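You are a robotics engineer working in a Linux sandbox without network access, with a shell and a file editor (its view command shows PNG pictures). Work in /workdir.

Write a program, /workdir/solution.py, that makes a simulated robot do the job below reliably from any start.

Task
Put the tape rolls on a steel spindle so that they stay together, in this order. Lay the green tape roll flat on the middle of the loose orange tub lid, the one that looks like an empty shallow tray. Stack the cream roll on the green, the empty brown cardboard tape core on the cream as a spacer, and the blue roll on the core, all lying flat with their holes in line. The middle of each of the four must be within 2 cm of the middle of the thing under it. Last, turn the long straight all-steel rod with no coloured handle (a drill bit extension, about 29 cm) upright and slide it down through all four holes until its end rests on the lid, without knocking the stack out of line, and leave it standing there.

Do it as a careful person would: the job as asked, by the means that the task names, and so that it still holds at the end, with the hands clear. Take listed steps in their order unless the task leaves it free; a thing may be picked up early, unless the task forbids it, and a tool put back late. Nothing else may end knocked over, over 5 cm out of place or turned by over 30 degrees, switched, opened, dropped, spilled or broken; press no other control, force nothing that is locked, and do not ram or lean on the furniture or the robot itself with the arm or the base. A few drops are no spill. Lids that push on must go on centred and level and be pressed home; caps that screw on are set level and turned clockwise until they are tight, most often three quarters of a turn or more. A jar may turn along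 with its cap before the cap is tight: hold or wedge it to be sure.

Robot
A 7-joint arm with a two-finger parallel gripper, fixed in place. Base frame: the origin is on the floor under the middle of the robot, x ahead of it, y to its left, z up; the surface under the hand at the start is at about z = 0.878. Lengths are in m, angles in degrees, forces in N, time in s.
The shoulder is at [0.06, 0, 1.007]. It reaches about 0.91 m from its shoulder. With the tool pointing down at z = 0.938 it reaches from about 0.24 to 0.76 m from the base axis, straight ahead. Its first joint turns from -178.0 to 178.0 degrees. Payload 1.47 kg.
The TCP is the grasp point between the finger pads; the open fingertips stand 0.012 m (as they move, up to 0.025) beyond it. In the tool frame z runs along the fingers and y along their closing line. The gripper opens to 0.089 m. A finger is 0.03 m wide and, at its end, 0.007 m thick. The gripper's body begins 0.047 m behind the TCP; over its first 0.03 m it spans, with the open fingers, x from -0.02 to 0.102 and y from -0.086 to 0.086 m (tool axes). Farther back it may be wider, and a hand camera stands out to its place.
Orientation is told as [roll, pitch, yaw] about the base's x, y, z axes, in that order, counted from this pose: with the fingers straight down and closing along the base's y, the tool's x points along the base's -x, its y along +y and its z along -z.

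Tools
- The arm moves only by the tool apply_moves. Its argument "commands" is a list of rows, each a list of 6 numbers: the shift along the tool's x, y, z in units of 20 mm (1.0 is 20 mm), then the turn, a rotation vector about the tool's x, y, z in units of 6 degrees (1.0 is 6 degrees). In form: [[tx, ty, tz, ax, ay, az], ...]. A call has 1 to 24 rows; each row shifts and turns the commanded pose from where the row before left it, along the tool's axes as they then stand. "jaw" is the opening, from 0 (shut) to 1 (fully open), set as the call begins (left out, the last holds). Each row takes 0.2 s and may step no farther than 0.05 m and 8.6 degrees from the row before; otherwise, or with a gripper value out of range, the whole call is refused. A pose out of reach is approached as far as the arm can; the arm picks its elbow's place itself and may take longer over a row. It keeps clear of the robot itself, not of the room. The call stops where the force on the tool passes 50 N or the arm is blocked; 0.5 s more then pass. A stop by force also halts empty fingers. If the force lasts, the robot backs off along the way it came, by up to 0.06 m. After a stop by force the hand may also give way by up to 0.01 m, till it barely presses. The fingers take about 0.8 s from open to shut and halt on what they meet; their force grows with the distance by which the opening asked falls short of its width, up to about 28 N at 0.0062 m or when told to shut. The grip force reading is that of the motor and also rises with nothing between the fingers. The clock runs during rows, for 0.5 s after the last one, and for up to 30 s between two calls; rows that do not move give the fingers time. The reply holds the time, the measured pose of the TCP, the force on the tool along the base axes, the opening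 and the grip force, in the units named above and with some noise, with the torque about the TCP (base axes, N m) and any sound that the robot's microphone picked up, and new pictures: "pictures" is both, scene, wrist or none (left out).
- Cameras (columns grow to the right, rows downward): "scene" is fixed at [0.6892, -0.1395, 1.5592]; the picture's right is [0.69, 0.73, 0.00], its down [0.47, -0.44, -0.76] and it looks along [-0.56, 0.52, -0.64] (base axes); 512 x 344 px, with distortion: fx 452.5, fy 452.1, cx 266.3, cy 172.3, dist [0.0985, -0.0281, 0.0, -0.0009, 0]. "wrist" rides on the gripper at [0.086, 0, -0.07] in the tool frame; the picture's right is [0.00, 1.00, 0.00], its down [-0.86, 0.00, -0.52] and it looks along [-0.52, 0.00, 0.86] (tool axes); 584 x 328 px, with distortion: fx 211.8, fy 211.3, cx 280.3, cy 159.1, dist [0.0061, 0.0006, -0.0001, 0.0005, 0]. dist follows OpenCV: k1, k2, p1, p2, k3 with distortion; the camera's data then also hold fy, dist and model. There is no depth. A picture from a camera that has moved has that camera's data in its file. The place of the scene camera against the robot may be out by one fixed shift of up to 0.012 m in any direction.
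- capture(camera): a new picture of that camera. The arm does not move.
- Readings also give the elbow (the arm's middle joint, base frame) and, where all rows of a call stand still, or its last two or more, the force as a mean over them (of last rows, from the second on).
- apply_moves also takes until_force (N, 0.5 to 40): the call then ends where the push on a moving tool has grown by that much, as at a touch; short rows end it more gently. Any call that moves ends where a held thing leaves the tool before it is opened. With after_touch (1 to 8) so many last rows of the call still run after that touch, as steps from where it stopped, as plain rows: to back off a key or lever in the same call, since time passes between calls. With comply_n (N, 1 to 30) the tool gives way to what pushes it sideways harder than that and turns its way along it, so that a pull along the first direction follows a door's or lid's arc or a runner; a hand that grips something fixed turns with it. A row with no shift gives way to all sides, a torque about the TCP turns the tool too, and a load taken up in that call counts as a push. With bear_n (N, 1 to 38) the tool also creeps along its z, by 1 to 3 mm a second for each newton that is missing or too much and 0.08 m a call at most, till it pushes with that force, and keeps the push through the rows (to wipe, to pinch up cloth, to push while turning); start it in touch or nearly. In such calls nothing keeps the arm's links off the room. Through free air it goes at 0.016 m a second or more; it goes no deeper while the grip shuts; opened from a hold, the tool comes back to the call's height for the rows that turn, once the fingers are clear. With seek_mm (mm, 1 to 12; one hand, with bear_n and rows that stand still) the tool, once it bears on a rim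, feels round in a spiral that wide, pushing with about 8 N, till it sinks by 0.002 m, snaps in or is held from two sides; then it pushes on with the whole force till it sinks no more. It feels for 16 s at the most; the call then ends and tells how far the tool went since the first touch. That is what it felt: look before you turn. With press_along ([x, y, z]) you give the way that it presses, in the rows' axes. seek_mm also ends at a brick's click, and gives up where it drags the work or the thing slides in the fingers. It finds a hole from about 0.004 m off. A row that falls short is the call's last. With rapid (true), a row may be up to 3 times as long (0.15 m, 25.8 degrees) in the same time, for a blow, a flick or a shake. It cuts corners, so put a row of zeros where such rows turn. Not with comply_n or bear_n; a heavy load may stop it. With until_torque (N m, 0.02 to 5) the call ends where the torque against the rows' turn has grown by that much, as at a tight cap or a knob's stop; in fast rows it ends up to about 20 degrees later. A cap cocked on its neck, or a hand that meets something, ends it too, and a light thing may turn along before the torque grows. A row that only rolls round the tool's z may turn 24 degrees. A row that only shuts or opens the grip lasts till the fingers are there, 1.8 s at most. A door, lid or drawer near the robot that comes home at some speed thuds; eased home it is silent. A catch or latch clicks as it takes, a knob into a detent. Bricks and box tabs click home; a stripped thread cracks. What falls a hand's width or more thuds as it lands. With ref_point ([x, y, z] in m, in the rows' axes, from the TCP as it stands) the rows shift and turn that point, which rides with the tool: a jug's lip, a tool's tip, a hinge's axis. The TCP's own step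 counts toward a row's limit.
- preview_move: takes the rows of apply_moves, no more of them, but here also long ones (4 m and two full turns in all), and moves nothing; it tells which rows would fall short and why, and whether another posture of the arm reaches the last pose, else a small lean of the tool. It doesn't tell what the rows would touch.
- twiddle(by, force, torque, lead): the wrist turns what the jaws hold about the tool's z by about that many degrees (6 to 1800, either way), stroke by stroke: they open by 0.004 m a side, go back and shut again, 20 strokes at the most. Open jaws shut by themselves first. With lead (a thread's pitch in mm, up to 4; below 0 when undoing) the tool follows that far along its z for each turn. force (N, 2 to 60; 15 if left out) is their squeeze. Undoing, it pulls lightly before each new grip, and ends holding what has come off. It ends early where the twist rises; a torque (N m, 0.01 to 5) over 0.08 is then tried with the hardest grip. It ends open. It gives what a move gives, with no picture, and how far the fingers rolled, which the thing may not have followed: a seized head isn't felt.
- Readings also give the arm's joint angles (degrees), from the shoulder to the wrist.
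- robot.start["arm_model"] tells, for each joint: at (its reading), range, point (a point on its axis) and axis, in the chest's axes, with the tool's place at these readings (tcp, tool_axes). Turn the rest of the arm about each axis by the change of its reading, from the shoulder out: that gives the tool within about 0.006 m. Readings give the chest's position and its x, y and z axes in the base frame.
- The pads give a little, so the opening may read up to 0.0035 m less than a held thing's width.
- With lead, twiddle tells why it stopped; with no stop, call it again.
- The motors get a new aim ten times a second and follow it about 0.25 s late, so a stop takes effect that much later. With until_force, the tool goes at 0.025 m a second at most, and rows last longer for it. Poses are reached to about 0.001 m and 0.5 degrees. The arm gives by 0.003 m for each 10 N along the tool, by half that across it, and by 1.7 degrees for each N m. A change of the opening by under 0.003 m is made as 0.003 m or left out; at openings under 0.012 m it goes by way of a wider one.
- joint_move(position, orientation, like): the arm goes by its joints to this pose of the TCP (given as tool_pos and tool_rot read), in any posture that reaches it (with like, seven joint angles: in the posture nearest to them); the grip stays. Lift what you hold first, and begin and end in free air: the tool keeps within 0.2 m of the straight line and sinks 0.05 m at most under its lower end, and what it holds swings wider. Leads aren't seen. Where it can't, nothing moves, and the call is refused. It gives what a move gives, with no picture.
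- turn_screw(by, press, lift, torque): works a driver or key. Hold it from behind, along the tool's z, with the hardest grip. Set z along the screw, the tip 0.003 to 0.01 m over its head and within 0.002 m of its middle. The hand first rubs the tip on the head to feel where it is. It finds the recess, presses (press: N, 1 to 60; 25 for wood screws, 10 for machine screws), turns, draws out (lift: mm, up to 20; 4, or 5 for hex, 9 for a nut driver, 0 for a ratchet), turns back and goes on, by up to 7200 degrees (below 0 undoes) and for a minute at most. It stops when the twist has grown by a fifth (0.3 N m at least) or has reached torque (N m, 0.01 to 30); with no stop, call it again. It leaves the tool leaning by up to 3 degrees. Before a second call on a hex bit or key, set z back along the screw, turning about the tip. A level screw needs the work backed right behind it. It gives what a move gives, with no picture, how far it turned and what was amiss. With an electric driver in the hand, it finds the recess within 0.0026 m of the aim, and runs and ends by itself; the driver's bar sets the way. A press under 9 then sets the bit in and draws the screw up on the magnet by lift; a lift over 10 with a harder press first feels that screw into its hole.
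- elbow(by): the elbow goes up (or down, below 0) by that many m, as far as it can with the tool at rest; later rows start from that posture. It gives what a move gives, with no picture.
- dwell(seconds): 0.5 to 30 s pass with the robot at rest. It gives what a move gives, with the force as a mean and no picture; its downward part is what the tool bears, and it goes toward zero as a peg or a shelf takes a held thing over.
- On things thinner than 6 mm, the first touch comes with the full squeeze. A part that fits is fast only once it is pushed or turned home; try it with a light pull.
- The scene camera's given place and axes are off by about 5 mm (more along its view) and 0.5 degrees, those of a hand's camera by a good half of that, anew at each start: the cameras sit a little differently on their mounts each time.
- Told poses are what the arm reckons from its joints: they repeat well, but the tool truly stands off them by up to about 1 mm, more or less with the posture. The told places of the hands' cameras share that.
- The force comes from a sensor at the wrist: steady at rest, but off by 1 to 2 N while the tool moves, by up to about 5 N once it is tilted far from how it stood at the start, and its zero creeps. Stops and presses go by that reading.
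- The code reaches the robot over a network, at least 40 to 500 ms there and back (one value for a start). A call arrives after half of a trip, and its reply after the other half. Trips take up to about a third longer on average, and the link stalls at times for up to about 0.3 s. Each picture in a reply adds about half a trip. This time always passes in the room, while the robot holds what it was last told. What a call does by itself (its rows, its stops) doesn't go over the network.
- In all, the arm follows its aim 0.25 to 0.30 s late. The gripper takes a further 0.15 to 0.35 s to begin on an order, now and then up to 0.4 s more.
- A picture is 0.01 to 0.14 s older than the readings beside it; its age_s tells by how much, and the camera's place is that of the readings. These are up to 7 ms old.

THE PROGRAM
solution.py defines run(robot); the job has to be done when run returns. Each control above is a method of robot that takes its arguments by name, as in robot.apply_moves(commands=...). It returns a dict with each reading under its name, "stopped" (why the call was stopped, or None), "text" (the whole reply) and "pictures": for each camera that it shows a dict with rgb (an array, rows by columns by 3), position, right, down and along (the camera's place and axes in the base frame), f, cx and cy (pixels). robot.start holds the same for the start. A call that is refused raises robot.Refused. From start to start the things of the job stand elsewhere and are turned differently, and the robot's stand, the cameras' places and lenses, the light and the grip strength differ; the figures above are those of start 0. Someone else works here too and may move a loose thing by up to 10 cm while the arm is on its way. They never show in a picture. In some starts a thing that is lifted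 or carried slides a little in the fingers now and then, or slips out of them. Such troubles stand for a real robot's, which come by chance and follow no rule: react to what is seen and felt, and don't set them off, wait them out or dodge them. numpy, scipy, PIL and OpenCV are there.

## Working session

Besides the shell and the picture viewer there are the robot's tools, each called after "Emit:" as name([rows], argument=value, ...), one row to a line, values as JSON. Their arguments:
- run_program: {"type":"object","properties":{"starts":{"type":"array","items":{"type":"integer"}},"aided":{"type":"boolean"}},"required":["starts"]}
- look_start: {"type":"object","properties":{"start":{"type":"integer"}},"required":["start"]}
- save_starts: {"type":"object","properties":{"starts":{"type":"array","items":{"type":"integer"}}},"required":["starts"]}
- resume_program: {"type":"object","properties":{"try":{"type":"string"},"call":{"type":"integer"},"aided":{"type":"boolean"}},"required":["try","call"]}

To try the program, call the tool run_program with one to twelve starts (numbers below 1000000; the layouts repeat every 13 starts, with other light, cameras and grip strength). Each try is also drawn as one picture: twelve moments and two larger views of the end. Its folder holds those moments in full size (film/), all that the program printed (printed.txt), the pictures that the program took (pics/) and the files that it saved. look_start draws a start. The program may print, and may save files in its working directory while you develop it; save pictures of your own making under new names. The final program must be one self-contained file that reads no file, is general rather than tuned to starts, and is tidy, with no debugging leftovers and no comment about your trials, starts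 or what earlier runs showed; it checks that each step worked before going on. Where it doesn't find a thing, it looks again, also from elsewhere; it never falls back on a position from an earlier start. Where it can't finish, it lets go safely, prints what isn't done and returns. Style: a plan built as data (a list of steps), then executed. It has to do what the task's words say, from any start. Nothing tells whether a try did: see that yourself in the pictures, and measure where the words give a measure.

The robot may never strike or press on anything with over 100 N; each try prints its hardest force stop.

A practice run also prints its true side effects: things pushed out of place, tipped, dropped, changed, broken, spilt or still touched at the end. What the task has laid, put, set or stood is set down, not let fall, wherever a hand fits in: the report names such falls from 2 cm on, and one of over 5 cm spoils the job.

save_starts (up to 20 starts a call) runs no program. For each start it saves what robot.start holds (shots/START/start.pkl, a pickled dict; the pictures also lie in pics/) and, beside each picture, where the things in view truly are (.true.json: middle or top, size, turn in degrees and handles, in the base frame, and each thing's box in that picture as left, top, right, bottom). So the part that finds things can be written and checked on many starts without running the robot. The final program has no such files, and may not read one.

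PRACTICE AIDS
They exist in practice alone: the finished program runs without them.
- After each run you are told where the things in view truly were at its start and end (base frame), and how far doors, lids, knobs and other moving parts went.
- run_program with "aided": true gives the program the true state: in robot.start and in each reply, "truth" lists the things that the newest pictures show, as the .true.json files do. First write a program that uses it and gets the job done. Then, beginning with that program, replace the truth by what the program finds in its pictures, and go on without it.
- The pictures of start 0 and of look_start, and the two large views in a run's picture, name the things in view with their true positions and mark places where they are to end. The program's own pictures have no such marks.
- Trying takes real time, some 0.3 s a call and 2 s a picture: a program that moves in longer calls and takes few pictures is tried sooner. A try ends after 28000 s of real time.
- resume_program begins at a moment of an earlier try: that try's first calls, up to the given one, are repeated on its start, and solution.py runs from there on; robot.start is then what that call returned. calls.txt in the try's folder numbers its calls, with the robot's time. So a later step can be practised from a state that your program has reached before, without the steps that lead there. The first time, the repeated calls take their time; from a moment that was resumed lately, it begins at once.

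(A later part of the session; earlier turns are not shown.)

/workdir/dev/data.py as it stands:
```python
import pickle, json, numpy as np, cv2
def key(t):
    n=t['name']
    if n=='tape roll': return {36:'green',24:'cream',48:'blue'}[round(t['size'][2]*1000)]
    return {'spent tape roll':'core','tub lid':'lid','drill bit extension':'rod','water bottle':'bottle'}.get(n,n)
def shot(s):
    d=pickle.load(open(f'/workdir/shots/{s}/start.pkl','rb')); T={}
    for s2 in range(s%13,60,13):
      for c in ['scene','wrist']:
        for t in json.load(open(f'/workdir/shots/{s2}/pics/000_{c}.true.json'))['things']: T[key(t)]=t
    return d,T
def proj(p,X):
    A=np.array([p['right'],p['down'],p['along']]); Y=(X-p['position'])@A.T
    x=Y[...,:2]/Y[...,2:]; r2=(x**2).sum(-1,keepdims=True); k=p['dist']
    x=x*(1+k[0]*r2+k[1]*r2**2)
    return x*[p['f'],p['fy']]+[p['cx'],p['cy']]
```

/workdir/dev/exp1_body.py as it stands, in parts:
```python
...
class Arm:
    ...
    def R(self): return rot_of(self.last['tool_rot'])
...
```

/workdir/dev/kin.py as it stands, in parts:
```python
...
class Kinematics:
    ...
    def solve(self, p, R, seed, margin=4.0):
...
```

```bash
cd /workdir/dev && python3 - <<'E'
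from data import *
a=np.linspace(0,2*np.pi,60,endpoint=False)
rows={}
for s in range(60):
    d,T=shot(s)
    for cam in ['scene','wrist']:
        p=d['pictures'][cam]; im=p['rgb'].astype(float)
        def med(X):
            uv=np.round(proj(p,X)).astype(int); ok=(uv[:,0]>=0)&(uv[:,1]>=0)&(uv[:,0]<im.shape[1])&(uv[:,1]<(im.shape[0] if cam=='scene' else 195))
            return np.median(im[uv[ok,1],uv[ok,0]],0) if ok.mean()>0.6 else None
        rng=np.random.default_rng(0)
        w=med(np.array(T['rod']['centre'])+rng.uniform(-1,1,(300,3))*[0.08,0.08,0])
        if w is None: continue
        lw=np.log(w+4)
        rows.setdefault('white',[]).append([lw[0]-lw[1],lw[2]-lw[1],w[1]])
        # blind white estimate
        f=im.reshape(-1,3); L=np.log(f+4); ch=np.c_[L[:,0]-L[:,1],L[:,2]-L[:,1]]
        ok=(f[:,1]>np.percentile(f[:,1],70))&(np.abs(ch-[0.05,-0.05]).max(1)<0.2)&(f.max(1)<250)
        e=np.median(ch[ok],0)
        rows.setdefault('blind-white',[]).append([*(e-[lw[0]-lw[1],lw[2]-lw[1]]),np.log(np.median(f[ok,1])+4)-lw[1]])
        for n,r in [('green',.049),('cream',.049),('blue',.049),('core',.055),('lid',.03)]:
            c=np.array(T[n]['centre']); 
            m=med(c+np.c_[r*np.cos(a),r*np.sin(a),0*a+T[n]['size'][2]/2])
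            if m is None: continue
            l=np.log(m+4)-lw
            rows.setdefault(n,[]).append([l[0]-l[1],l[2]-l[1],l[1]])
np.set_printoptions(suppress=True,linewidth=160)
for n,v in rows.items(): print(n,len(v),np.median(v,0).round(3),np.std(v,0).round(3),np.min(v,0).round(3),np.max(v,0).round(3))
# chroma pictures
ims=[]
for s in [10,17]:
    d,T=shot(s); im=d['pictures']['wrist']['rgb'].astype(np.float32)
    L=np.log(cv2.GaussianBlur(im,(0,0),0.7)+4)
    A=L[...,0]-L[...,1];B=L[...,2]-L[...,1]
    v=lambda x:cv2.cvtColor(np.clip(128+x*250,0,255).astype(np.uint8),cv2.COLOR_GRAY2BGR)
    ims.append(np.vstack([im[...,::-1].astype(np.uint8),v(A),v(B)]))
cv2.imwrite('/workdir/v/a.png',np.hstack(ims))
E
```

```text
white 109 [  0.047  -0.042 179.   ] [ 0.029  0.026 17.682] [ -0.022  -0.116 128.   ] [  0.183   0.015 217.   ]
blind-white 109 [-0.002  0.003 -0.026] [0.008 0.011 0.055] [-0.018 -0.031 -0.284] [0.02  0.021 0.062]
green 101 [-0.402 -0.452 -0.265] [0.068 0.051 0.052] [-0.458 -0.522 -0.511] [-0.122 -0.295 -0.156]
cream 73 [ 0.041 -0.158 -0.056] [0.014 0.042 0.082] [-0.009 -0.215 -0.334] [ 0.07  -0.011  0.083]
blue 74 [-0.323  0.5   -0.581] [0.101 0.074 0.065] [-0.428  0.254 -0.718] [ 0.057  0.604 -0.276]
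core 93 [ 0.122 -0.168 -0.382] [0.032 0.037 0.131] [ 0.019 -0.248 -0.792] [ 0.193 -0.072 -0.284]
lid 101 [ 0.603 -0.466 -0.573] [0.064 0.084 0.07 ] [ 0.368 -0.554 -0.676] [ 0.682 -0.225 -0.333]
```

View /workdir/v/a.png

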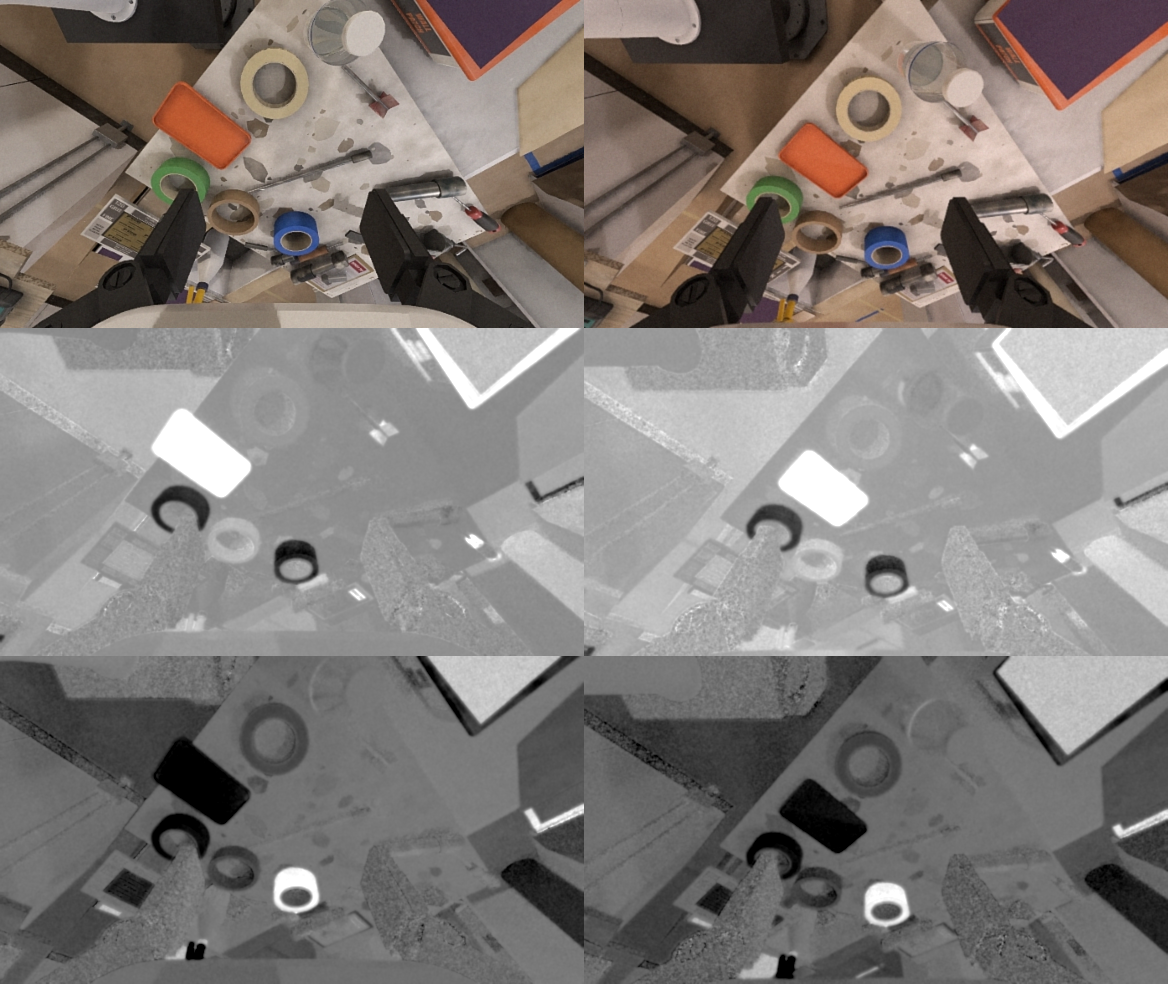

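```bash
cd /workdir/dev && python3 - <<'E'
from data import *
a=np.linspace(0,2*np.pi,60,endpoint=False)
np.set_printoptions(suppress=True,linewidth=160,precision=2)
ims=[]
for s in range(60):
    d,T=shot(s)
    own={}
    for c in ['scene','wrist']:
        for t in json.load(open(f'/workdir/shots/{s}/pics/000_{c}.true.json'))['things']: own[key(t)]=t
    for n in own:
        if np.linalg.norm(np.array(own[n]['centre'])-T[n]['centre'])>0.002: print('differs',s,n)
    for cam in ['scene','wrist']:
        p=d['pictures'][cam]; im=p['rgb'].astype(float)
        def med(X):
            uv=np.round(proj(p,X)).astype(int); ok=(uv[:,0]>=0)&(uv[:,1]>=0)&(uv[:,0]<im.shape[1])&(uv[:,1]<(im.shape[0] if cam=='scene' else 195))
            return np.median(im[uv[ok,1],uv[ok,0]],0) if ok.mean()>0.6 else None
        rng=np.random.default_rng(0)
        w=med(np.array(T['rod']['centre'])+rng.uniform(-1,1,(300,3))*[0.08,0.08,0])
        if w is None: continue
        lw=np.log(w+4); o={}
        for n,r in [('green',.049),('cream',.049),('blue',.049),('core',.055),('lid',.03)]:
            c=np.array(T[n]['centre']); 
            m=med(c+np.c_[r*np.cos(a),r*np.sin(a),0*a+T[n]['size'][2]/2])
            if m is None: continue
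            l=np.log(m+4)-lw; o[n]=np.array([l[0]-l[1],l[2]-l[1]])
        if ('cream' in o and o['cream'][1]>-0.09) or ('green' in o and o['green'][0]>-0.25) or ('lid' in o and o['lid'][0]<0.45):
            print(s,cam,w,o); ims.append(cv2.resize(p['rgb'][...,::-1],(438,246)))
ims=(ims+[0*ims[0]]*12)[:12]
cv2.imwrite('/workdir/v/a.png',np.vstack([np.hstack(ims[i:i+3]) for i in range(0,12,3)]))
E
```

```text
4 scene [185. 172. 159.] {'green': array([-0.22, -0.36]), 'cream': array([ 0.03, -0.1 ]), 'blue': array([-0.07,  0.42]), 'core': array([ 0.05, -0.09]), 'lid': array([ 0.61, -0.5 ])}
7 scene [165. 151. 134.] {'green': array([-0.23, -0.34]), 'cream': array([ 0.05, -0.19]), 'blue': array([-0.2 ,  0.45]), 'core': array([ 0.09, -0.15]), 'lid': array([ 0.58, -0.43])}
10 scene [199. 165. 149.] {'green': array([-0.2, -0.3]), 'cream': array([ 0.01, -0.12]), 'blue': array([-0.12,  0.45]), 'core': array([ 0.12, -0.14]), 'lid': array([ 0.58, -0.38])}
14 scene [197. 190. 190.] {'green': array([-0.34, -0.35]), 'cream': array([ 0.02, -0.04]), 'blue': array([-0.31,  0.35]), 'core': array([ 0.03, -0.08]), 'lid': array([ 0.55, -0.43])}
17 scene [183. 166. 155.] {'green': array([-0.31, -0.38]), 'cream': array([-0.01, -0.02]), 'blue': array([-0.32,  0.31]), 'core': array([ 0.16, -0.19]), 'lid': array([ 0.62, -0.5 ])}
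18 wrist [221. 197. 180.] {'green': array([-0.34, -0.45]), 'core': array([ 0.04, -0.11]), 'lid': array([ 0.37, -0.25])}
26 scene [166. 162. 155.] {'green': array([-0.22, -0.34]), 'cream': array([ 0.02, -0.12]), 'blue': array([-0.23,  0.48]), 'core': array([ 0.11, -0.13]), 'lid': array([ 0.65, -0.49])}
28 scene [189.  182.  174.5] {'green': array([-0.12, -0.33]), 'cream': array([ 0.03, -0.05]), 'blue': array([0.06, 0.3 ]), 'core': array([ 0.14, -0.09]), 'lid': array([ 0.63, -0.47])}
30 wrist [189. 185. 182.] {'green': array([-0.42, -0.44]), 'core': array([ 0.11, -0.17]), 'lid': array([ 0.44, -0.23])}
32 scene [182.5 175.  166.5] {'green': array([-0.3 , -0.39]), 'cream': array([ 0.02, -0.08]), 'blue': array([-0.2 ,  0.54]), 'core': array([ 0.02, -0.12]), 'lid': array([ 0.62, -0.46])}
33 wrist [217. 212. 204.] {'green': array([-0.38, -0.45]), 'blue': array([-0.3 ,  0.43]), 'core': array([ 0.11, -0.17]), 'lid': array([ 0.41, -0.29])}
34 scene [202. 195. 185.] {'green': array([-0.24, -0.33]), 'cream': array([ 0.02, -0.08]), 'blue': array([-0.15,  0.43]), 'core': array([ 0.06, -0.09]), 'lid': array([ 0.56, -0.53])}
35 scene [199. 189. 184.] {'green': array([-0.35, -0.39]), 'cream': array([ 0.02, -0.06]), 'blue': array([-0.36,  0.4 ]), 'core': array([ 0.15, -0.15]), 'lid': array([ 0.58, -0.47])}
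47 scene [183.  180.5 176.5] {'green': array([-0.23, -0.34]), 'cream': array([ 0.02, -0.09]), 'blue': array([-0.11,  0.5 ]), 'core': array([ 0.08, -0.12]), 'lid': array([ 0.63, -0.55])}
50 scene [175. 170. 163.] {'green': array([-0.23, -0.3 ]), 'cream': array([ 0.07, -0.13]), 'blue': array([-0.19,  0.53]), 'core': array([ 0.02, -0.11]), 'lid': array([ 0.65, -0.52])}
52 scene [206. 193. 184.] {'green': array([-0.3 , -0.36]), 'cream': array([ 0.05, -0.01]), 'blue': array([-0.09,  0.26]), 'core': array([ 0.19, -0.25]), 'lid': array([ 0.44, -0.29])}
55 wrist [174. 162. 155.] {'green': array([-0.42, -0.44]), 'blue': array([-0.3 ,  0.46]), 'core': array([ 0.1 , -0.14]), 'lid': array([ 0.43, -0.23])}
57 wrist [217. 215. 213.] {'green': array([-0.4 , -0.46]), 'cream': array([ 0.04, -0.16]), 'lid': array([ 0.44, -0.28])}
```

View /workdir/v/a.png

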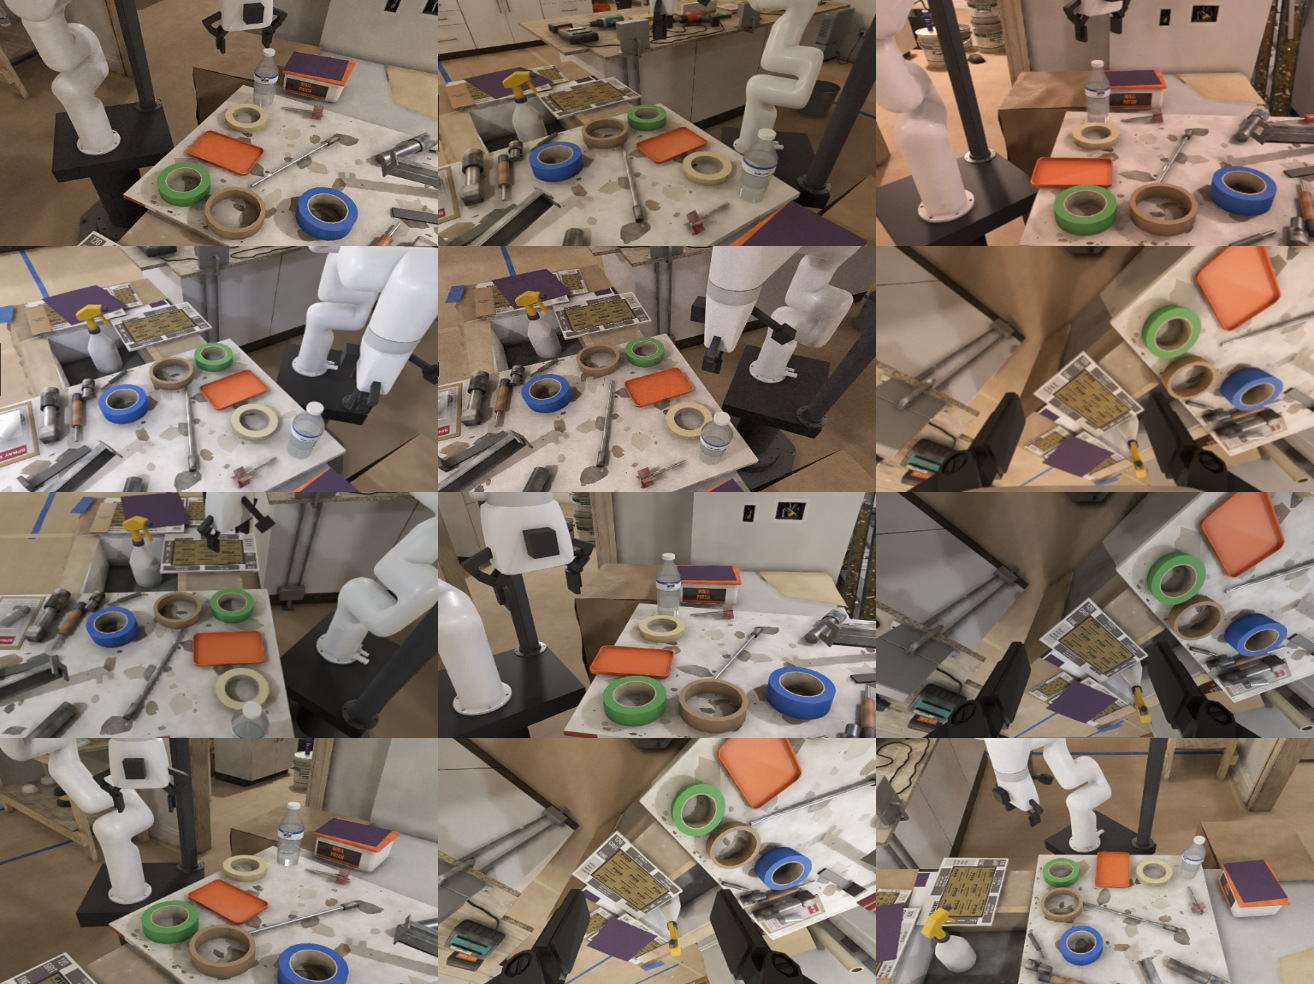

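```bash
cd /workdir/dev && python3 - <<'E'
from data import *
L=pickle.load(open('/workdir/runs/002_start0/log.pkl','rb'))
def rect(i,n,z,half=(0.075,0.075),px=0.0004,yaw=None):
    r=L[i][2]; p=r['pictures']['wrist']; T={key(t):t for t in r['truth']}
    c=np.array(T[n]['centre']); y=np.radians(T[n]['yaw'] if yaw is None else yaw)
    gx,gy=np.meshgrid(np.arange(-half[0],half[0],px),np.arange(-half[1],half[1],px))
    X=np.stack([c[0]+gx*np.cos(y)+gy*np.sin(y),c[1]+gx*np.sin(y)-gy*np.cos(y),0*gx+c[2]+z],-1)
    uv=proj(p,X).astype(np.float32)
    im=cv2.remap(p['rgb'][...,::-1],uv[...,0],uv[...,1],cv2.INTER_CUBIC)
    for k in range(-20,21):
        x=int(round((k*0.01+half[0])/px)); cv2.line(im,(x,0),(x,6 if k else 14),(0,0,255),1)
        x=int(round((k*0.01+half[1])/px)); cv2.line(im,(0,x),(6 if k else 14,x),(0,0,255),1)
    return im
print([(i,L[i][0]) for i in range(50,98) if L[i][1]=='look'])
a=[rect(56,'core',0.018),rect(34,'cream',0.012),rect(12,'green',0.018)]
b=rect(5,'lid',0.006,half=(0.075,0.095)); 
c=cv2.rotate(rect(98,'rod',0,half=(0.03,0.16),px=0.00043),cv2.ROTATE_90_CLOCKWISE)
d=cv2.rotate(rect(5,'rod',0,half=(0.03,0.16),px=0.00043),cv2.ROTATE_90_CLOCKWISE)
e=cv2.rotate(rect(100,'rod',0,half=(0.03,0.16),px=0.00043),cv2.ROTATE_90_CLOCKWISE)
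out=np.zeros((375+476,1130,3),np.uint8)
for k,i in enumerate(a): out[:i.shape[0],k*376:k*376+i.shape[1]]=i
out[375:375+b.shape[0],:b.shape[1]]=b
for k,i in enumerate([c,d,e]): out[380+k*150:380+k*150+i.shape[0],380:380+i.shape[1]]=i
cv2.imwrite('/workdir/v/a.png',out)
for i,(t,w,r) in enumerate(L):
    if w=='look' and i%6<2:
        f=r['pictures']['wrist']['rgb'].reshape(-1,3).astype(float); l=np.log(f+4); ch=np.c_[l[:,0]-l[:,1],l[:,2]-l[:,1]]
        ok=(f[:,1]>np.percentile(f[:,1],70))&(np.abs(ch-[0.05,-0.05]).max(1)<0.12)
        print(i,np.median(ch[ok],0).round(3),np.median(f[ok,1]),f.mean().round(),end=' | ')
E
```

```text
[(51, 'cream'), (54, 'core'), (56, 'core'), (59, 'core'), (61, 'core'), (63, 'core'), (65, 'core'), (67, 'core'), (69, 'core'), (71, 'core'), (73, 'core'), (76, 'blue'), (78, 'blue'), (81, 'blue'), (83, 'blue'), (85, 'blue'), (87, 'blue'), (89, 'blue'), (91, 'blue'), (93, 'blue'), (95, 'blue')]
7 [ 0.046 -0.031] 172.0 107.0 | 12 [ 0.065 -0.057] 137.0 94.0 | 19 [ 0.063 -0.054] 149.0 96.0 | 25 [ 0.057 -0.05 ] 168.0 107.0 | 37 [ 0.055 -0.048] 173.0 116.0 | 43 [ 0.06  -0.051] 143.0 88.0 | 49 [ 0.061 -0.048] 155.0 98.0 | 54 [ 0.055 -0.041] 156.0 95.0 | 61 [ 0.065 -0.054] 151.0 99.0 | 67 [ 0.056 -0.043] 158.0 95.0 | 73 [ 0.052 -0.04 ] 164.0 100.0 | 78 [ 0.051 -0.038] 179.0 120.0 | 85 [ 0.052 -0.04 ] 176.0 114.0 | 91 [ 0.054 -0.04 ] 150.0 88.0 | 102 [ 0.046 -0.034] 191.0 118.0 | 108 [ 0.046 -0.034] 196.0 126.0 | 114 [ 0.046 -0.032] 184.0 118.0 | 120 [ 0.047 -0.037] 170.0 104.0 | 126 [ 0.049 -0.041] 161.0 100.0 | 
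```

View /workdir/v/a.png

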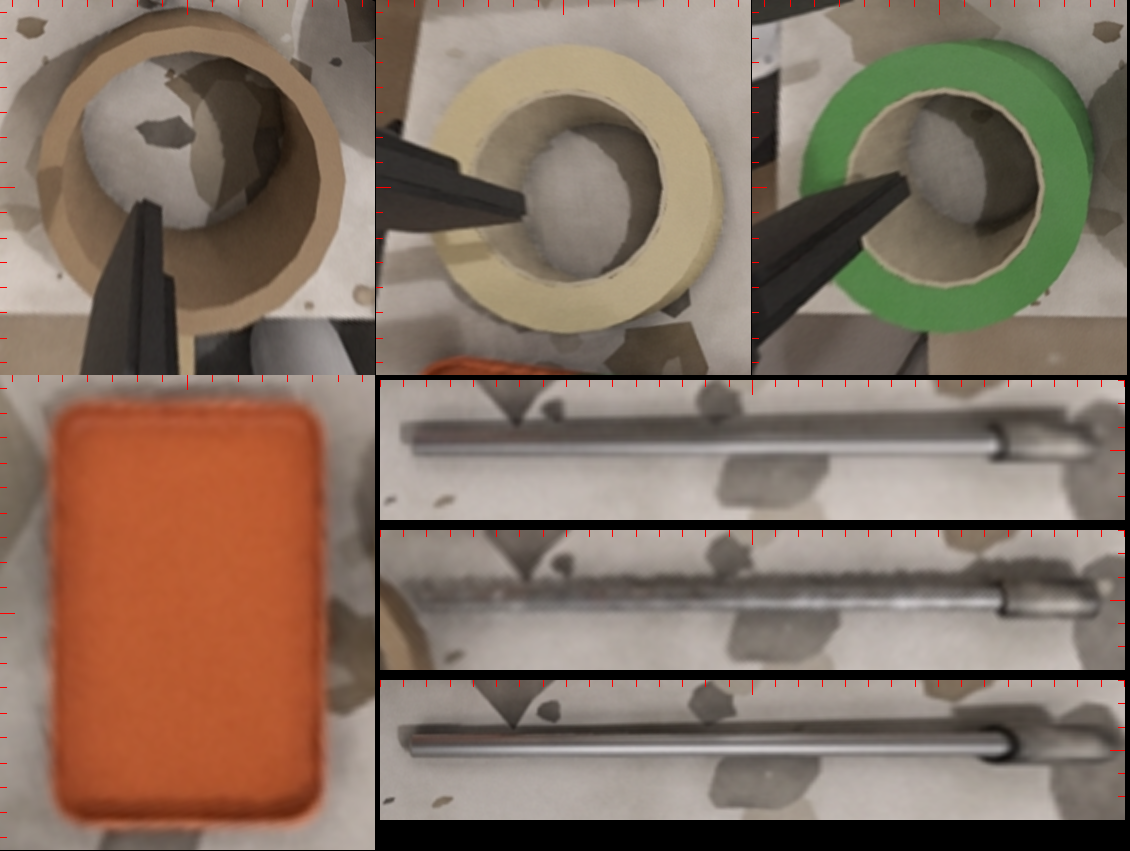

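```bash
cd /workdir/dev && cat > p0_head.py <<'E'
"""Stack four tape rolls on a tub lid and stand a steel rod in their holes.

Things are found in the pictures by colour and then measured by fitting their known outlines to edges.
Each roll is pinched by its wall; it and the thing under it are measured again just before it is set down.
The rod is taken near its thin end, turned upright and stood on its socket, its wider and heavier end.
Lengths are in metres, angles in degrees, forces in newtons.
"""
from dataclasses import dataclass, replace

import cv2
import numpy as np
from scipy.optimize import least_squares
from scipy.spatial.transform import Rotation

E
cat > p1_geom.py <<'E'
# ---------------------------------------------------------------- geometry

UP = np.array([0.0, 0.0, 1.0])
TOOL_DOWN = np.diag([-1.0, 1.0, -1.0])


def norm(v):
    return np.linalg.norm(v, axis=-1)


def unit(v):
    return v / (norm(v)[..., None] + 1e-12)


def level(v):
    """The horizontal part of a vector."""
    return np.asarray(v) * [1.0, 1.0, 0.0]


def at_height(point, z):
    return np.array([point[0], point[1], z])


def spin(vector):
    return Rotation.from_rotvec(vector).as_matrix()


def turn(axis, degrees):
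    return spin(np.radians(degrees) * np.asarray(axis, float))


def heading(degrees):
    return turn(UP, degrees)[:, 0]


def heading_of(v):
    return np.degrees(np.arctan2(v[1], v[0]))


def wrap(degrees):
    return (degrees + 180.0) % 360.0 - 180.0


def angle_between(a, b):
    return np.degrees(np.arccos(np.clip(unit(a) @ unit(b), -1.0, 1.0)))


def swing(a, b):
    """The shortest rotation that takes direction a to direction b."""
    return turn(unit(np.cross(a, b)), angle_between(a, b))


def facing(camera_side, lean=0.0):
    """Tool axes with the hand camera on that heading and the fingers leant from straight down towards it."""
    return turn(UP, camera_side) @ turn([0, 1, 0], -lean) @ turn(UP, 180) @ TOOL_DOWN


def ramp(x, low, high):
    return np.clip((x - low) / (high - low), 0.0, 1.0)


@dataclass
class Pose:
    p: np.ndarray
    R: np.ndarray

    def __matmul__(self, other):
        return Pose(self.p + self.R @ other.p, self.R @ other.R)

    def inverse(self):
        return Pose(-self.R.T @ self.p, self.R.T)

    def outer(self, points):
        return points @ self.R.T + self.p

    def inner(self, points):
        return (points - self.p) @ self.R

    def shifted(self, shift):
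        return Pose(self.p + shift, self.R)

    def nudged(self, change):
        """Shifted by change[:3] and turned about its own origin by the rotation vector change[3:]."""
        return Pose(self.p + change[:3], spin(change[3:]) @ self.R)

    @property
    def tilt(self):
        return angle_between(self.R[:, 2], UP)


# ---------------------------------------------------------------- the things and the hand

@dataclass
class Shape:
    """A prism about its own z, with its origin in its middle; a ring if it has a bore."""
    outline: np.ndarray
    height: float
    colour: tuple             # log(red / green) and log(blue / green), against white
    hue_spread: float
    bore: float = 0.0
    rim: float = 0.0          # radius of the best seen edge round the bore
    roughness: float = 0.0004

    @property
    def normals(self):
        tangent = np.roll(self.outline, -1, 0) - np.roll(self.outline, 1, 0)
        return unit(np.cross(tangent, UP))

    @property
    def radius(self):
        return norm(self.outline).mean()


def oval(a, b, count=72):
    t = np.linspace(0, 2 * np.pi, count, endpoint=False)
    return np.c_[a * np.cos(t), b * np.sin(t), 0 * t]


def rounded_rectangle(a, b, corner, count=96):
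    ring = oval(1, 1, 720)
    dense = np.sign(ring + 1e-9) * [a - corner, b - corner, 0] + corner * ring
    dense = np.vstack([dense, dense[:1]])
    run = np.r_[0, np.cumsum(norm(np.diff(dense, axis=0)))]
    even = np.linspace(0, run[-1], count, endpoint=False)
    return np.stack([np.interp(even, run, column) for column in dense.T], axis=1)


SHAPES = {
    "lid": Shape(rounded_rectangle(0.055, 0.085, 0.013), 0.012, (0.60, -0.46), 14),
    "green": Shape(oval(0.0578, 0.0578), 0.036, (-0.43, -0.47), 25, bore=0.038, rim=0.0398),
    "cream": Shape(oval(0.0578, 0.0578), 0.024, (0.045, -0.175), 16, bore=0.038, rim=0.0378),
    "core": Shape(oval(0.0612, 0.0588), 0.036, (0.135, -0.18), 13, bore=0.049, rim=0.0498, roughness=0.0009),
    "blue": Shape(oval(0.0578, 0.0578), 0.048, (-0.37, 0.53), 25, bore=0.038, rim=0.0398),
}
RINGS = [name for name, shape in SHAPES.items() if shape.bore]

ROD_LENGTH, ROD_RADIUS = 0.29, 0.005
SOCKET_LENGTH, SOCKET_RADIUS = 0.04, 0.0085
FULL_OPENING = 0.089


def fingertip(opening):
    """How far the fingertips stand beyond the TCP; they swing forward as they close."""
    return 0.0255 - 0.0135 * (opening / FULL_OPENING) ** 2.4


def finger_boxes(opening):
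    """Boxes (low and high corner, tool frame) round the tips, pads, knuckles and links of both fingers."""
    y, z = opening / 2, fingertip(opening)
    one = np.array([[[-0.013, y, z - 0.006], [0.013, y + 0.009, z]],
                    [[-0.016, y, z - 0.036], [0.016, y + 0.013, z - 0.005]],
                    [[-0.017, y, z - 0.056], [0.017, y + 0.025, z - 0.030]],
                    [[-0.019, y, -0.080], [0.019, y + 0.044, z - 0.050]]])
    other = np.sort(one * [1, -1, 1], axis=1)
    return np.concatenate([one, other])


HAND_BOXES = np.array([[[-0.025, -0.060, -0.077], [0.025, 0.060, -0.047]],
                       [[0.000, -0.025, -0.120], [0.106, 0.025, -0.047]],
                       [[-0.075, -0.060, -0.300], [0.075, 0.060, -0.077]]])


E
cat > p2_vision.py <<'E'
# ---------------------------------------------------------------- pictures

def estimate_white(rgb):
    """The log colour of the bright, nearly grey parts of a picture."""
    logs = np.log(rgb.reshape(-1, 3)[::3] + 4.0)
    bright = logs[(logs[:, 1] > np.percentile(logs[:, 1], 70)) & (logs.max(axis=1) < np.log(254))]
    tint = np.zeros(3)
    for reach in (0.3, 0.15, 0.08):
        grey = bright[np.abs(bright - bright[:, 1:2] - tint).max(axis=1) < reach]
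        if len(grey) > 50:
            tint = np.median(grey - grey[:, 1:2], axis=0)
    return tint


class View:
    """A picture as brightness and two colour ratios, with its camera and, for the hand camera, the hand."""

    def __init__(self, picture, white, mount_error, tool=None, opening=0.0):
        self.tool, self.opening = tool, opening
        axes = np.array([picture["right"], picture["down"], picture["along"]], float).T
        self.told = Pose(np.array(picture["position"], float), Rotation.from_matrix(axes).as_matrix())
        self.correct(mount_error)
        self.focal = np.array([picture["f"], picture.get("fy", picture["f"])])
        self.middle = np.array([picture["cx"], picture["cy"]])
        self.distortion = np.array(picture.get("dist", np.zeros(5)), float)
        self.size = np.array(picture["rgb"].shape[1::-1])
        logs = np.log(cv2.GaussianBlur(picture["rgb"].astype(np.float32), (0, 0), 0.6) + 4) - white.astype(np.float32)
        brightness = logs.mean(axis=2)
        ratios = [cv2.GaussianBlur(logs[..., k] - logs[..., 1], (0, 0), 0.6) for k in (0, 2)]
        self.image = np.dstack([brightness - float(np.percentile(brightness, 90)), *ratios])

    def correct(self, mount_error):
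        self.camera = self.told @ Pose(mount_error[:3], spin(mount_error[3:]))

    def project(self, points):
        local = self.camera.inner(points)
        ahead = local[..., 2] > 0.02
        x, y = np.moveaxis(local[..., :2] / np.maximum(local[..., 2:], 0.02), -1, 0)
        k1, k2, p1, p2, k3 = self.distortion
        r2 = x * x + y * y
        near = np.minimum(r2, 1.5 * norm(self.size / 2 / self.focal) ** 2)
        gain = 1 + near * (k1 + near * (k2 + near * k3))
        bent = np.stack([x * gain + 2 * p1 * x * y + p2 * (r2 + 2 * x * x),
                         y * gain + 2 * p2 * x * y + p1 * (r2 + 2 * y * y)], axis=-1)
        return np.where(ahead[..., None], bent * self.focal + self.middle, -1000.0)

    def rays(self, pixels):
        matrix = np.array([[self.focal[0], 0, self.middle[0]], [0, self.focal[1], self.middle[1]], [0, 0, 1]])
        flat = cv2.undistortPoints(np.asarray(pixels, float).reshape(-1, 1, 2), matrix, self.distortion)[:, 0]
        return unit(np.c_[flat, np.ones(len(flat))] @ self.camera.R.T)

    def pixels_per_metre(self, points):
        return self.focal[0] / np.maximum(self.camera.inner(points)[..., 2], 0.02)

    def sample(self, pixels, image=None):
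        pixels = pixels.astype(np.float32)
        return cv2.remap(self.image if image is None else image, pixels[..., 0], pixels[..., 1],
                         cv2.INTER_LINEAR, borderMode=cv2.BORDER_REPLICATE)

    def shows(self, points, others=()):
        """Which points are in the picture and hidden neither by the fingers nor by the (name, pose) others."""
        pixels = self.project(points)
        seen = np.all((pixels > 3) & (pixels < self.size - 4), axis=-1)
        if self.tool is not None:
            eye = self.tool.inner(self.camera.p)
            ray = self.tool.inner(points) - eye + 1e-9
            for low, high in finger_boxes(self.opening):
                a, b = (low - 0.001 - eye) / ray, (high + 0.001 - eye) / ray
                seen &= np.maximum(np.minimum(a, b).max(axis=-1), 0) > np.minimum(np.maximum(a, b).min(axis=-1), 1)
            seen &= pixels[..., 1] < 0.92 * self.size[1]
        for name, pose in others:
            seen &= ~ring_hides(SHAPES[name], pose.inner(self.camera.p), pose.inner(points))
        return seen

    def overhead(self, centre, reach, step):
        """The points of a level square about the centre, and their pixels."""
        axis = np.arange(-reach, reach + step / 2, step)
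        points = centre + np.stack([*np.meshgrid(axis, axis), np.zeros((len(axis), len(axis)))], axis=-1)
        return points, self.project(points)


def ring_hides(shape, eye, points):
    """Which points lie behind a ring as seen from the eye, all in the ring's frame."""
    hidden = np.zeros(points.shape[:-1], bool)
    if shape.bore:
        for z in np.linspace(-0.45, 0.5, 6) * shape.height:
            part = (z - eye[2]) / (points[..., 2] - eye[2] + 1e-9)
            radius = norm(eye[:2] + part[..., None] * (points[..., :2] - eye[:2]))
            hidden |= (part > 0) & (part < 1) & (radius > shape.bore - 0.001) & (radius < shape.radius + 0.002)
    return hidden


def likeness(colours, shape):
    """How much these colours (brightness and two ratios) look like the shape's, from 0 to 1."""
    a, b = colours[..., 1], colours[..., 2]
    off_hue = wrap(np.degrees(np.arctan2(b, a)) - heading_of(shape.colour)) / shape.hue_spread
    strength = np.hypot(a, b) / np.hypot(*shape.colour)
    return (np.exp(-0.5 * off_hue ** 2) * ramp(strength, 0.25, 0.7) * (1 - ramp(strength, 2.2, 3.0))
            * ramp(colours[..., 0], -2.0, -1.6)).astype(np.float32)


# ---------------------------------------------------------------- fitting outlines

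@dataclass
class Edges:
    """Points of a shape's outline (own frame), each with the edge found for it in one view."""
    view: View
    points: np.ndarray
    pixels: np.ndarray
    normals: np.ndarray
    noise: np.ndarray
    expected: int

    def misfit(self, pose):
        return np.sum((self.view.project(pose.outer(self.points)) - self.pixels) * self.normals, axis=1) / self.noise


@dataclass
class Fit:
    pose: Pose
    edges: list
    support: float = 0.0      # the share of the visible outline that lies on edges
    count: int = 0

    @property
    def good(self):
        return self.support > 0.6 and self.count >= 30


def find_edges(view, shape, pose, reach, others):
    """Search across the silhouette and the rim of the bore, up to reach from where the pose puts them."""
    points, normals = shape.outline, shape.normals
    wall_seen = np.sum((pose.inner(view.camera.p) - points) * normals, axis=1) > 0
    points = points + np.where(wall_seen, -0.5, 0.5)[:, None] * shape.height * UP
    if shape.bore:
        points = np.vstack([points, shape.outline * shape.rim / shape.radius + shape.height / 2 * UP])
        normals = np.vstack([normals, -normals])
    seen = view.shows(pose.outer(points), others)
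    points, normals = points[seen], normals[seen]
    if len(points) < 8:
        return Edges(view, np.zeros((0, 3)), np.zeros((0, 2)), np.zeros((0, 2)), np.zeros(0), len(points))
    pixels = view.project(pose.outer(points))
    along = unit(view.project(pose.outer(points + 0.0005 * np.cross(UP, normals))) - pixels)
    across = along[:, ::-1] * [1, -1]
    across *= np.sign(np.sum((view.project(pose.outer(points + 0.0005 * normals)) - pixels) * across, axis=1))[:, None]
    scale = view.pixels_per_metre(pose.outer(points))
    span = np.maximum(reach * scale, 2.5)[:, None]
    offsets = np.arange(-np.ceil(span.max()) - 3, np.ceil(span.max()) + 3.1, 0.5)
    line = pixels[:, None] + offsets[:, None] * across[:, None]
    colours = np.mean([view.sample(line + side * along[:, None]) for side in (-1.2, 0, 1.2)], axis=0)
    own = likeness(colours, shape)
    contrast = norm((colours[:, 7:-3] - colours[:, 3:-7]) * [0.35, 1, 1])
    inside, outside, offsets = own[:, 1:-9], own[:, 9:-1], offsets[5:-5]
    score = inside * (1 - 0.6 * outside) * contrast / (contrast + 0.08)
    peak = np.zeros(score.shape, bool)
    peak[:, 1:-1] = (contrast[:, 1:-1] >= contrast[:, :-2]) & (contrast[:, 1:-1] > contrast[:, 2:])
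    score = score * peak * (contrast > 0.025) * (np.abs(offsets) <= span)
    best = np.clip(np.argmax(score * np.exp(-(offsets / span) ** 2), axis=1), 1, len(offsets) - 2)
    rows = np.arange(len(points))
    before, top, after = (contrast[rows, best + k] for k in (-1, 0, 1))
    offset = offsets[best] + 0.25 * np.clip((before - after) / (before - 2 * top + after - 1e-9), -1, 1)
    found = score[rows, best] > 0.04
    noise = np.hypot(0.35, shape.roughness * scale)
    return Edges(view, points[found], (pixels + offset[:, None] * across)[found], across[found], noise[found],
                 len(points))


def fit_shape(views, shape, guess, others=(), reach=0.012, height_spread=0.002, tilt_spread=0.5):
    """Move the guess until the outline lies on edges, keeping its height and tilt within their spreads."""
    spread = np.array([0.03, 0.03, height_spread, *np.radians([tilt_spread, tilt_spread, 30])]) / 4
    change, edges = np.zeros(6), []
    for share in (1.0, 0.7, 0.45, 0.3, 0.2, 0.15):
        edges = [find_edges(view, shape, guess.nudged(change), reach * share, others) for view in views]
        if sum(len(e.points) for e in edges) < 12:
            return Fit(guess, edges)

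        def misfit(c):
            pose = guess.nudged(c)
            return np.concatenate([e.misfit(pose) for e in edges])

        slope = np.stack([misfit(change + 1e-5 * d) - misfit(change) for d in np.eye(6)], axis=1) / 1e-5
        for _ in range(4):
            error = misfit(change)
            weight = 1 / (1 + (error / max(1.5, 1.5 * np.median(np.abs(error)))) ** 2) ** 2
            change = change - np.linalg.solve(slope.T * weight @ slope + np.diag(spread ** -2),
                                              slope.T * weight @ error + change / spread ** 2)
    pose = guess.nudged(change)
    count = int(sum(np.sum(np.abs(e.misfit(pose)) < 2.5) for e in edges))
    return Fit(pose, edges, count / max(sum(e.expected for e in edges), 1), count)


def top_face(shape):
    """Points on the top of a shape, in its own frame."""
    share = (1 + shape.bore / shape.radius) / 2 if shape.bore else 0.8
    return shape.outline * share + shape.height / 2 * UP


def has_own_colour(views, name, pose, others=()):
    """Whether the top face at this pose looks more like this thing than like any other."""
    points = pose.outer(top_face(SHAPES[name]))
    colours = np.vstack([view.sample(view.project(points)[None])[0][view.shows(points, others)] for view in views])
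    if len(colours) < 10:
        return False
    votes = {other: likeness(colours, shape).mean() for other, shape in SHAPES.items()}
    return votes[name] > 0.35 and max(votes, key=votes.get) == name


def propose(view, name, centre, reach, count=3):
    """Likely level poses of a thing at the centre's height, from matching its top face to a colour map."""
    shape, step = SHAPES[name], 0.003
    points, pixels = view.overhead(centre + shape.height / 2 * UP, reach + 0.1, step)
    own = likeness(view.sample(pixels), shape) * np.all((pixels > 0) & (pixels < view.size), axis=-1)
    axis = np.arange(-35, 36) * step
    x, y = np.meshgrid(axis, axis)
    yaws = [0] if shape.bore else range(0, 180, 10)
    scores = []
    for yaw in yaws:
        if shape.bore:
            outside, hole = np.hypot(x, y) - shape.radius, np.hypot(x, y) < shape.bore - 0.008
            face = (outside < 0) & (np.hypot(x, y) > shape.rim)
        else:
            local = np.abs(np.dstack([x, y, 0 * x]) @ turn(UP, yaw)) - shape.outline.max(axis=0)
            outside = local[..., :2].max(axis=-1)
            face, hole = outside < 0, np.zeros(x.shape, bool)
        around = (outside > 0.004) & (outside < 0.018)
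        kernel = face / face.sum() - 0.5 * around / around.sum() - 0.5 * hole / max(hole.sum(), 1)
        scores.append(cv2.filter2D(own.astype(np.float32), -1, kernel.astype(np.float32),
                                   borderType=cv2.BORDER_CONSTANT))
    score = np.max(scores, axis=0) * (norm(level(points - centre)) <= reach)
    poses = []
    while len(poses) < count and score.max() > 0.12:
        best = np.unravel_index(np.argmax(score), score.shape)
        yaw = yaws[int(np.argmax([s[best] for s in scores]))]
        poses.append(Pose(at_height(points[best], centre[2]), turn(UP, yaw)))
        score[norm(points - points[best]) < 0.02] = 0
    return poses


def best_fit(views, name, guesses, others=(), **freedom):
    """The best supported fit of the right colour from these guesses, or None."""
    best = None
    for guess in guesses:
        fit = fit_shape(views, SHAPES[name], guess, others, **freedom)
        if fit.good and has_own_colour(views, name, fit.pose, others):
            if best is None or fit.support * fit.count > best.support * best.count:
                best = fit
            if best.support > 0.85 and best.count > 60:
                break
    return best


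E
cat > t1.py <<'E'
from data import *
import time
exec(''.join(open(f).read() for f in ['p0_head.py','p1_geom.py','p2_vision.py']))
np.set_printoptions(suppress=True,linewidth=160,precision=1)
def tool_of(r): return Pose(np.array(r['tool_pos']),Rotation.from_euler('xyz',r['tool_rot'],degrees=True).as_matrix()@TOOL_DOWN)
def mkview(r,cam,err=np.zeros(6),white=None):
    p=r['pictures'][cam]
    return View(p,estimate_white(p['rgb']) if white is None else white,err,tool_of(r) if cam=='wrist' else None,r['width'])
def draw(im,fit,k=2,pose=None):
    for e in fit.edges:
        m=np.abs(e.misfit(fit.pose))<2.5
        for px,ok in zip(e.pixels,m): cv2.circle(im,tuple(np.round((px+0.5)*k-0.5).astype(int)),1,(255,255,0) if ok else (0,0,255),-1)
if __name__=='__main__':
  res={}
  t0=time.time()
  for s in range(60):
    d,T=shot(s)
    for cam in ['scene','wrist']:
        v=mkview(d,cam)
        for n,sh in SHAPES.items():
            c=np.array(T[n]['centre'])
            vis=v.shows(c+top_face(sh)).mean()
            g=propose(v,n,np.array([0.35,0.3,0.897+sh.height/2]),0.5)
            f=best_fit([v],n,g,height_spread=0.004)
            if f is None:
                if vis>0.7:
                    ff=[fit_shape([v],sh,x,height_spread=0.004) for x in g]
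                    print(s,cam,n,'miss vis %.2f'%vis,[((x.pose.p-c)*1000,round(x.support,2),x.count) for x in ff[:2]])
            else:
                e=(f.pose.p-c)*1000
                if norm(e)>(25 if cam=='scene' else 10): print(s,cam,n,'WRONG',e,f.support,f.count,vis)
                else: res.setdefault((cam,n),[]).append([*e,f.support*100,f.count])
  for k,v in res.items(): print(k,len(v),np.mean(v,0),np.std(v,0),np.min(v,0)[3:])
  print(time.time()-t0)
E
python3 t1.py
```

```text
2 scene lid miss vis 1.00 [(array([ 1.8, -9. , -3.8]), 0.51, 49), (array([ -5.5, -15.1,  -0. ]), 0.45, 43)]
10 scene lid miss vis 1.00 [(array([ 15.6, -12.2,   0.5]), 0.57, 55), (array([ -9.3, -27.7,  -1.3]), 0.28, 27)]
10 wrist green WRONG [-8.8  5.7 -2.6] 0.8773584905660378 93 0.6527777777777778
10 wrist core WRONG [-11.9   3.6  -0.7] 0.9236111111111112 133 1.0
10 wrist blue WRONG [-10.8   0.5  -3.1] 0.9097222222222222 131 1.0
11 scene lid miss vis 1.00 [(array([  1.2, -13.4,  -0.4]), 0.5, 48), (array([12.2, -2.9, -0.1]), 0.39, 37)]
12 wrist core miss vis 1.00 [(array([-4.7,  2.6,  2.2]), 0.03, 4), (array([-17.2, -22.4,  -0.9]), 0.55, 79)]
14 scene core miss vis 1.00 [(array([84.7, 41.8,  0.9]), 0.0, 0), (array([ 0.7, 34.6, -0.9]), 0.42, 60)]
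14 wrist lid WRONG [-6.5 -9.6  0.1] 0.6875 44 0.6458333333333334
18 wrist lid WRONG [ -4.3  -0.3 -10. ] 0.7341772151898734 58 1.0
18 wrist core WRONG [-7.1 -8.5 -0.5] 0.9568345323741008 133 0.9444444444444444
21 scene lid miss vis 1.00 [(array([-9.4, -2.3, -1.3]), 0.56, 54), (array([-16. , -11.1,  -1.8]), 0.55, 53)]
22 scene lid miss vis 1.00 [(array([ 1.5, -0.5, -1.5]), 0.59, 57), (array([11.3, 18.5, -1.8]), 0.33, 32)]
23 scene lid WRONG [-31.7  -8.6  -1.2] 0.6458333333333334 62 1.0
23 scene cream WRONG [-25.6   0.2   2. ] 0.9861111111111112 142 1.0
23 wrist lid miss vis 0.85 [(array([-12.8,   4.7,  -0.7]), 0.43, 40), (array([ 5.9, 12.9,  0.1]), 0.38, 34)]
23 wrist core WRONG [-9.5  2.9 -2. ] 0.8680555555555556 125 1.0
30 wrist lid miss vis 1.00 [(array([-1.9, -0.5, -0. ]), 0.56, 44), (array([-1.8, -0.1, -0.4]), 0.56, 45)]
32 scene lid miss vis 1.00 [(array([ 4.9, -1.7, -9.4]), 0.53, 51), (array([  3.2,  -0.9, -10.2]), 0.59, 57)]
38 wrist lid WRONG [  5.2   0.7 -10. ] 0.8620689655172413 75 1.0
42 scene lid miss vis 1.00 [(array([12.7,  6.6, -2.6]), 0.54, 52), (array([ 8.7,  0.2, -4.4]), 0.54, 52)]
44 wrist blue WRONG [10.4 -5.6 -0.2] 0.8611111111111112 124 1.0
45 scene lid miss vis 1.00 [(array([ 1. , -8.7, -0.2]), 0.48, 46), (array([ -8.1, -12.6,  -1.1]), 0.43, 41)]
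('scene', 'lid') 51 [-0.6 -2.3 -2.7 76.8 73.7] [ 8.7  8.3  1.6 12.4 11.9] [60.4 58. ]
('scene', 'green') 60 [  0.6  -1.4  -1.5  97.  139.7] [8.8 7.8 1.  3.5 5. ] [ 88.2 127. ]
('scene', 'cream') 59 [  0.3  -1.   -1.4  94.8 136.5] [ 8.2  7.8  1.6  8.3 11.9] [ 69.4 100. ]
('scene', 'core') 59 [  0.3  -0.8   0.4  86.6 124.6] [ 8.4  8.   0.5 10.  14.4] [64.6 93. ]
('scene', 'blue') 60 [  0.4  -1.   -1.6  93.6 132.3] [8.7 7.6 1.3 5.4 8.7] [ 80.6 105. ]
('wrist', 'lid') 48 [-1.1 -1.7 -3.1 85.4 68.6] [ 3.2  3.1  2.5 10.  17.8] [65.6 38. ]
('wrist', 'green') 56 [  0.   -0.8  -0.6  98.  126.8] [ 3.   2.8  1.6  3.8 27.3] [85.7 40. ]
('wrist', 'cream') 27 [ -0.6  -0.7  -1.5  96.9 113. ] [ 2.7  2.7  2.   7.2 37.6] [61.8 44. ]
('wrist', 'core') 55 [ -2.7  -1.4   1.5  91.6 127.6] [ 2.8  2.8  1.2  6.9 13.8] [66. 77.]
('wrist', 'blue') 56 [  0.6   0.4  -1.9  86.5 112. ] [ 3.1  3.5  1.7  8.6 22.3] [68.1 46. ]
68.06040787696838
```

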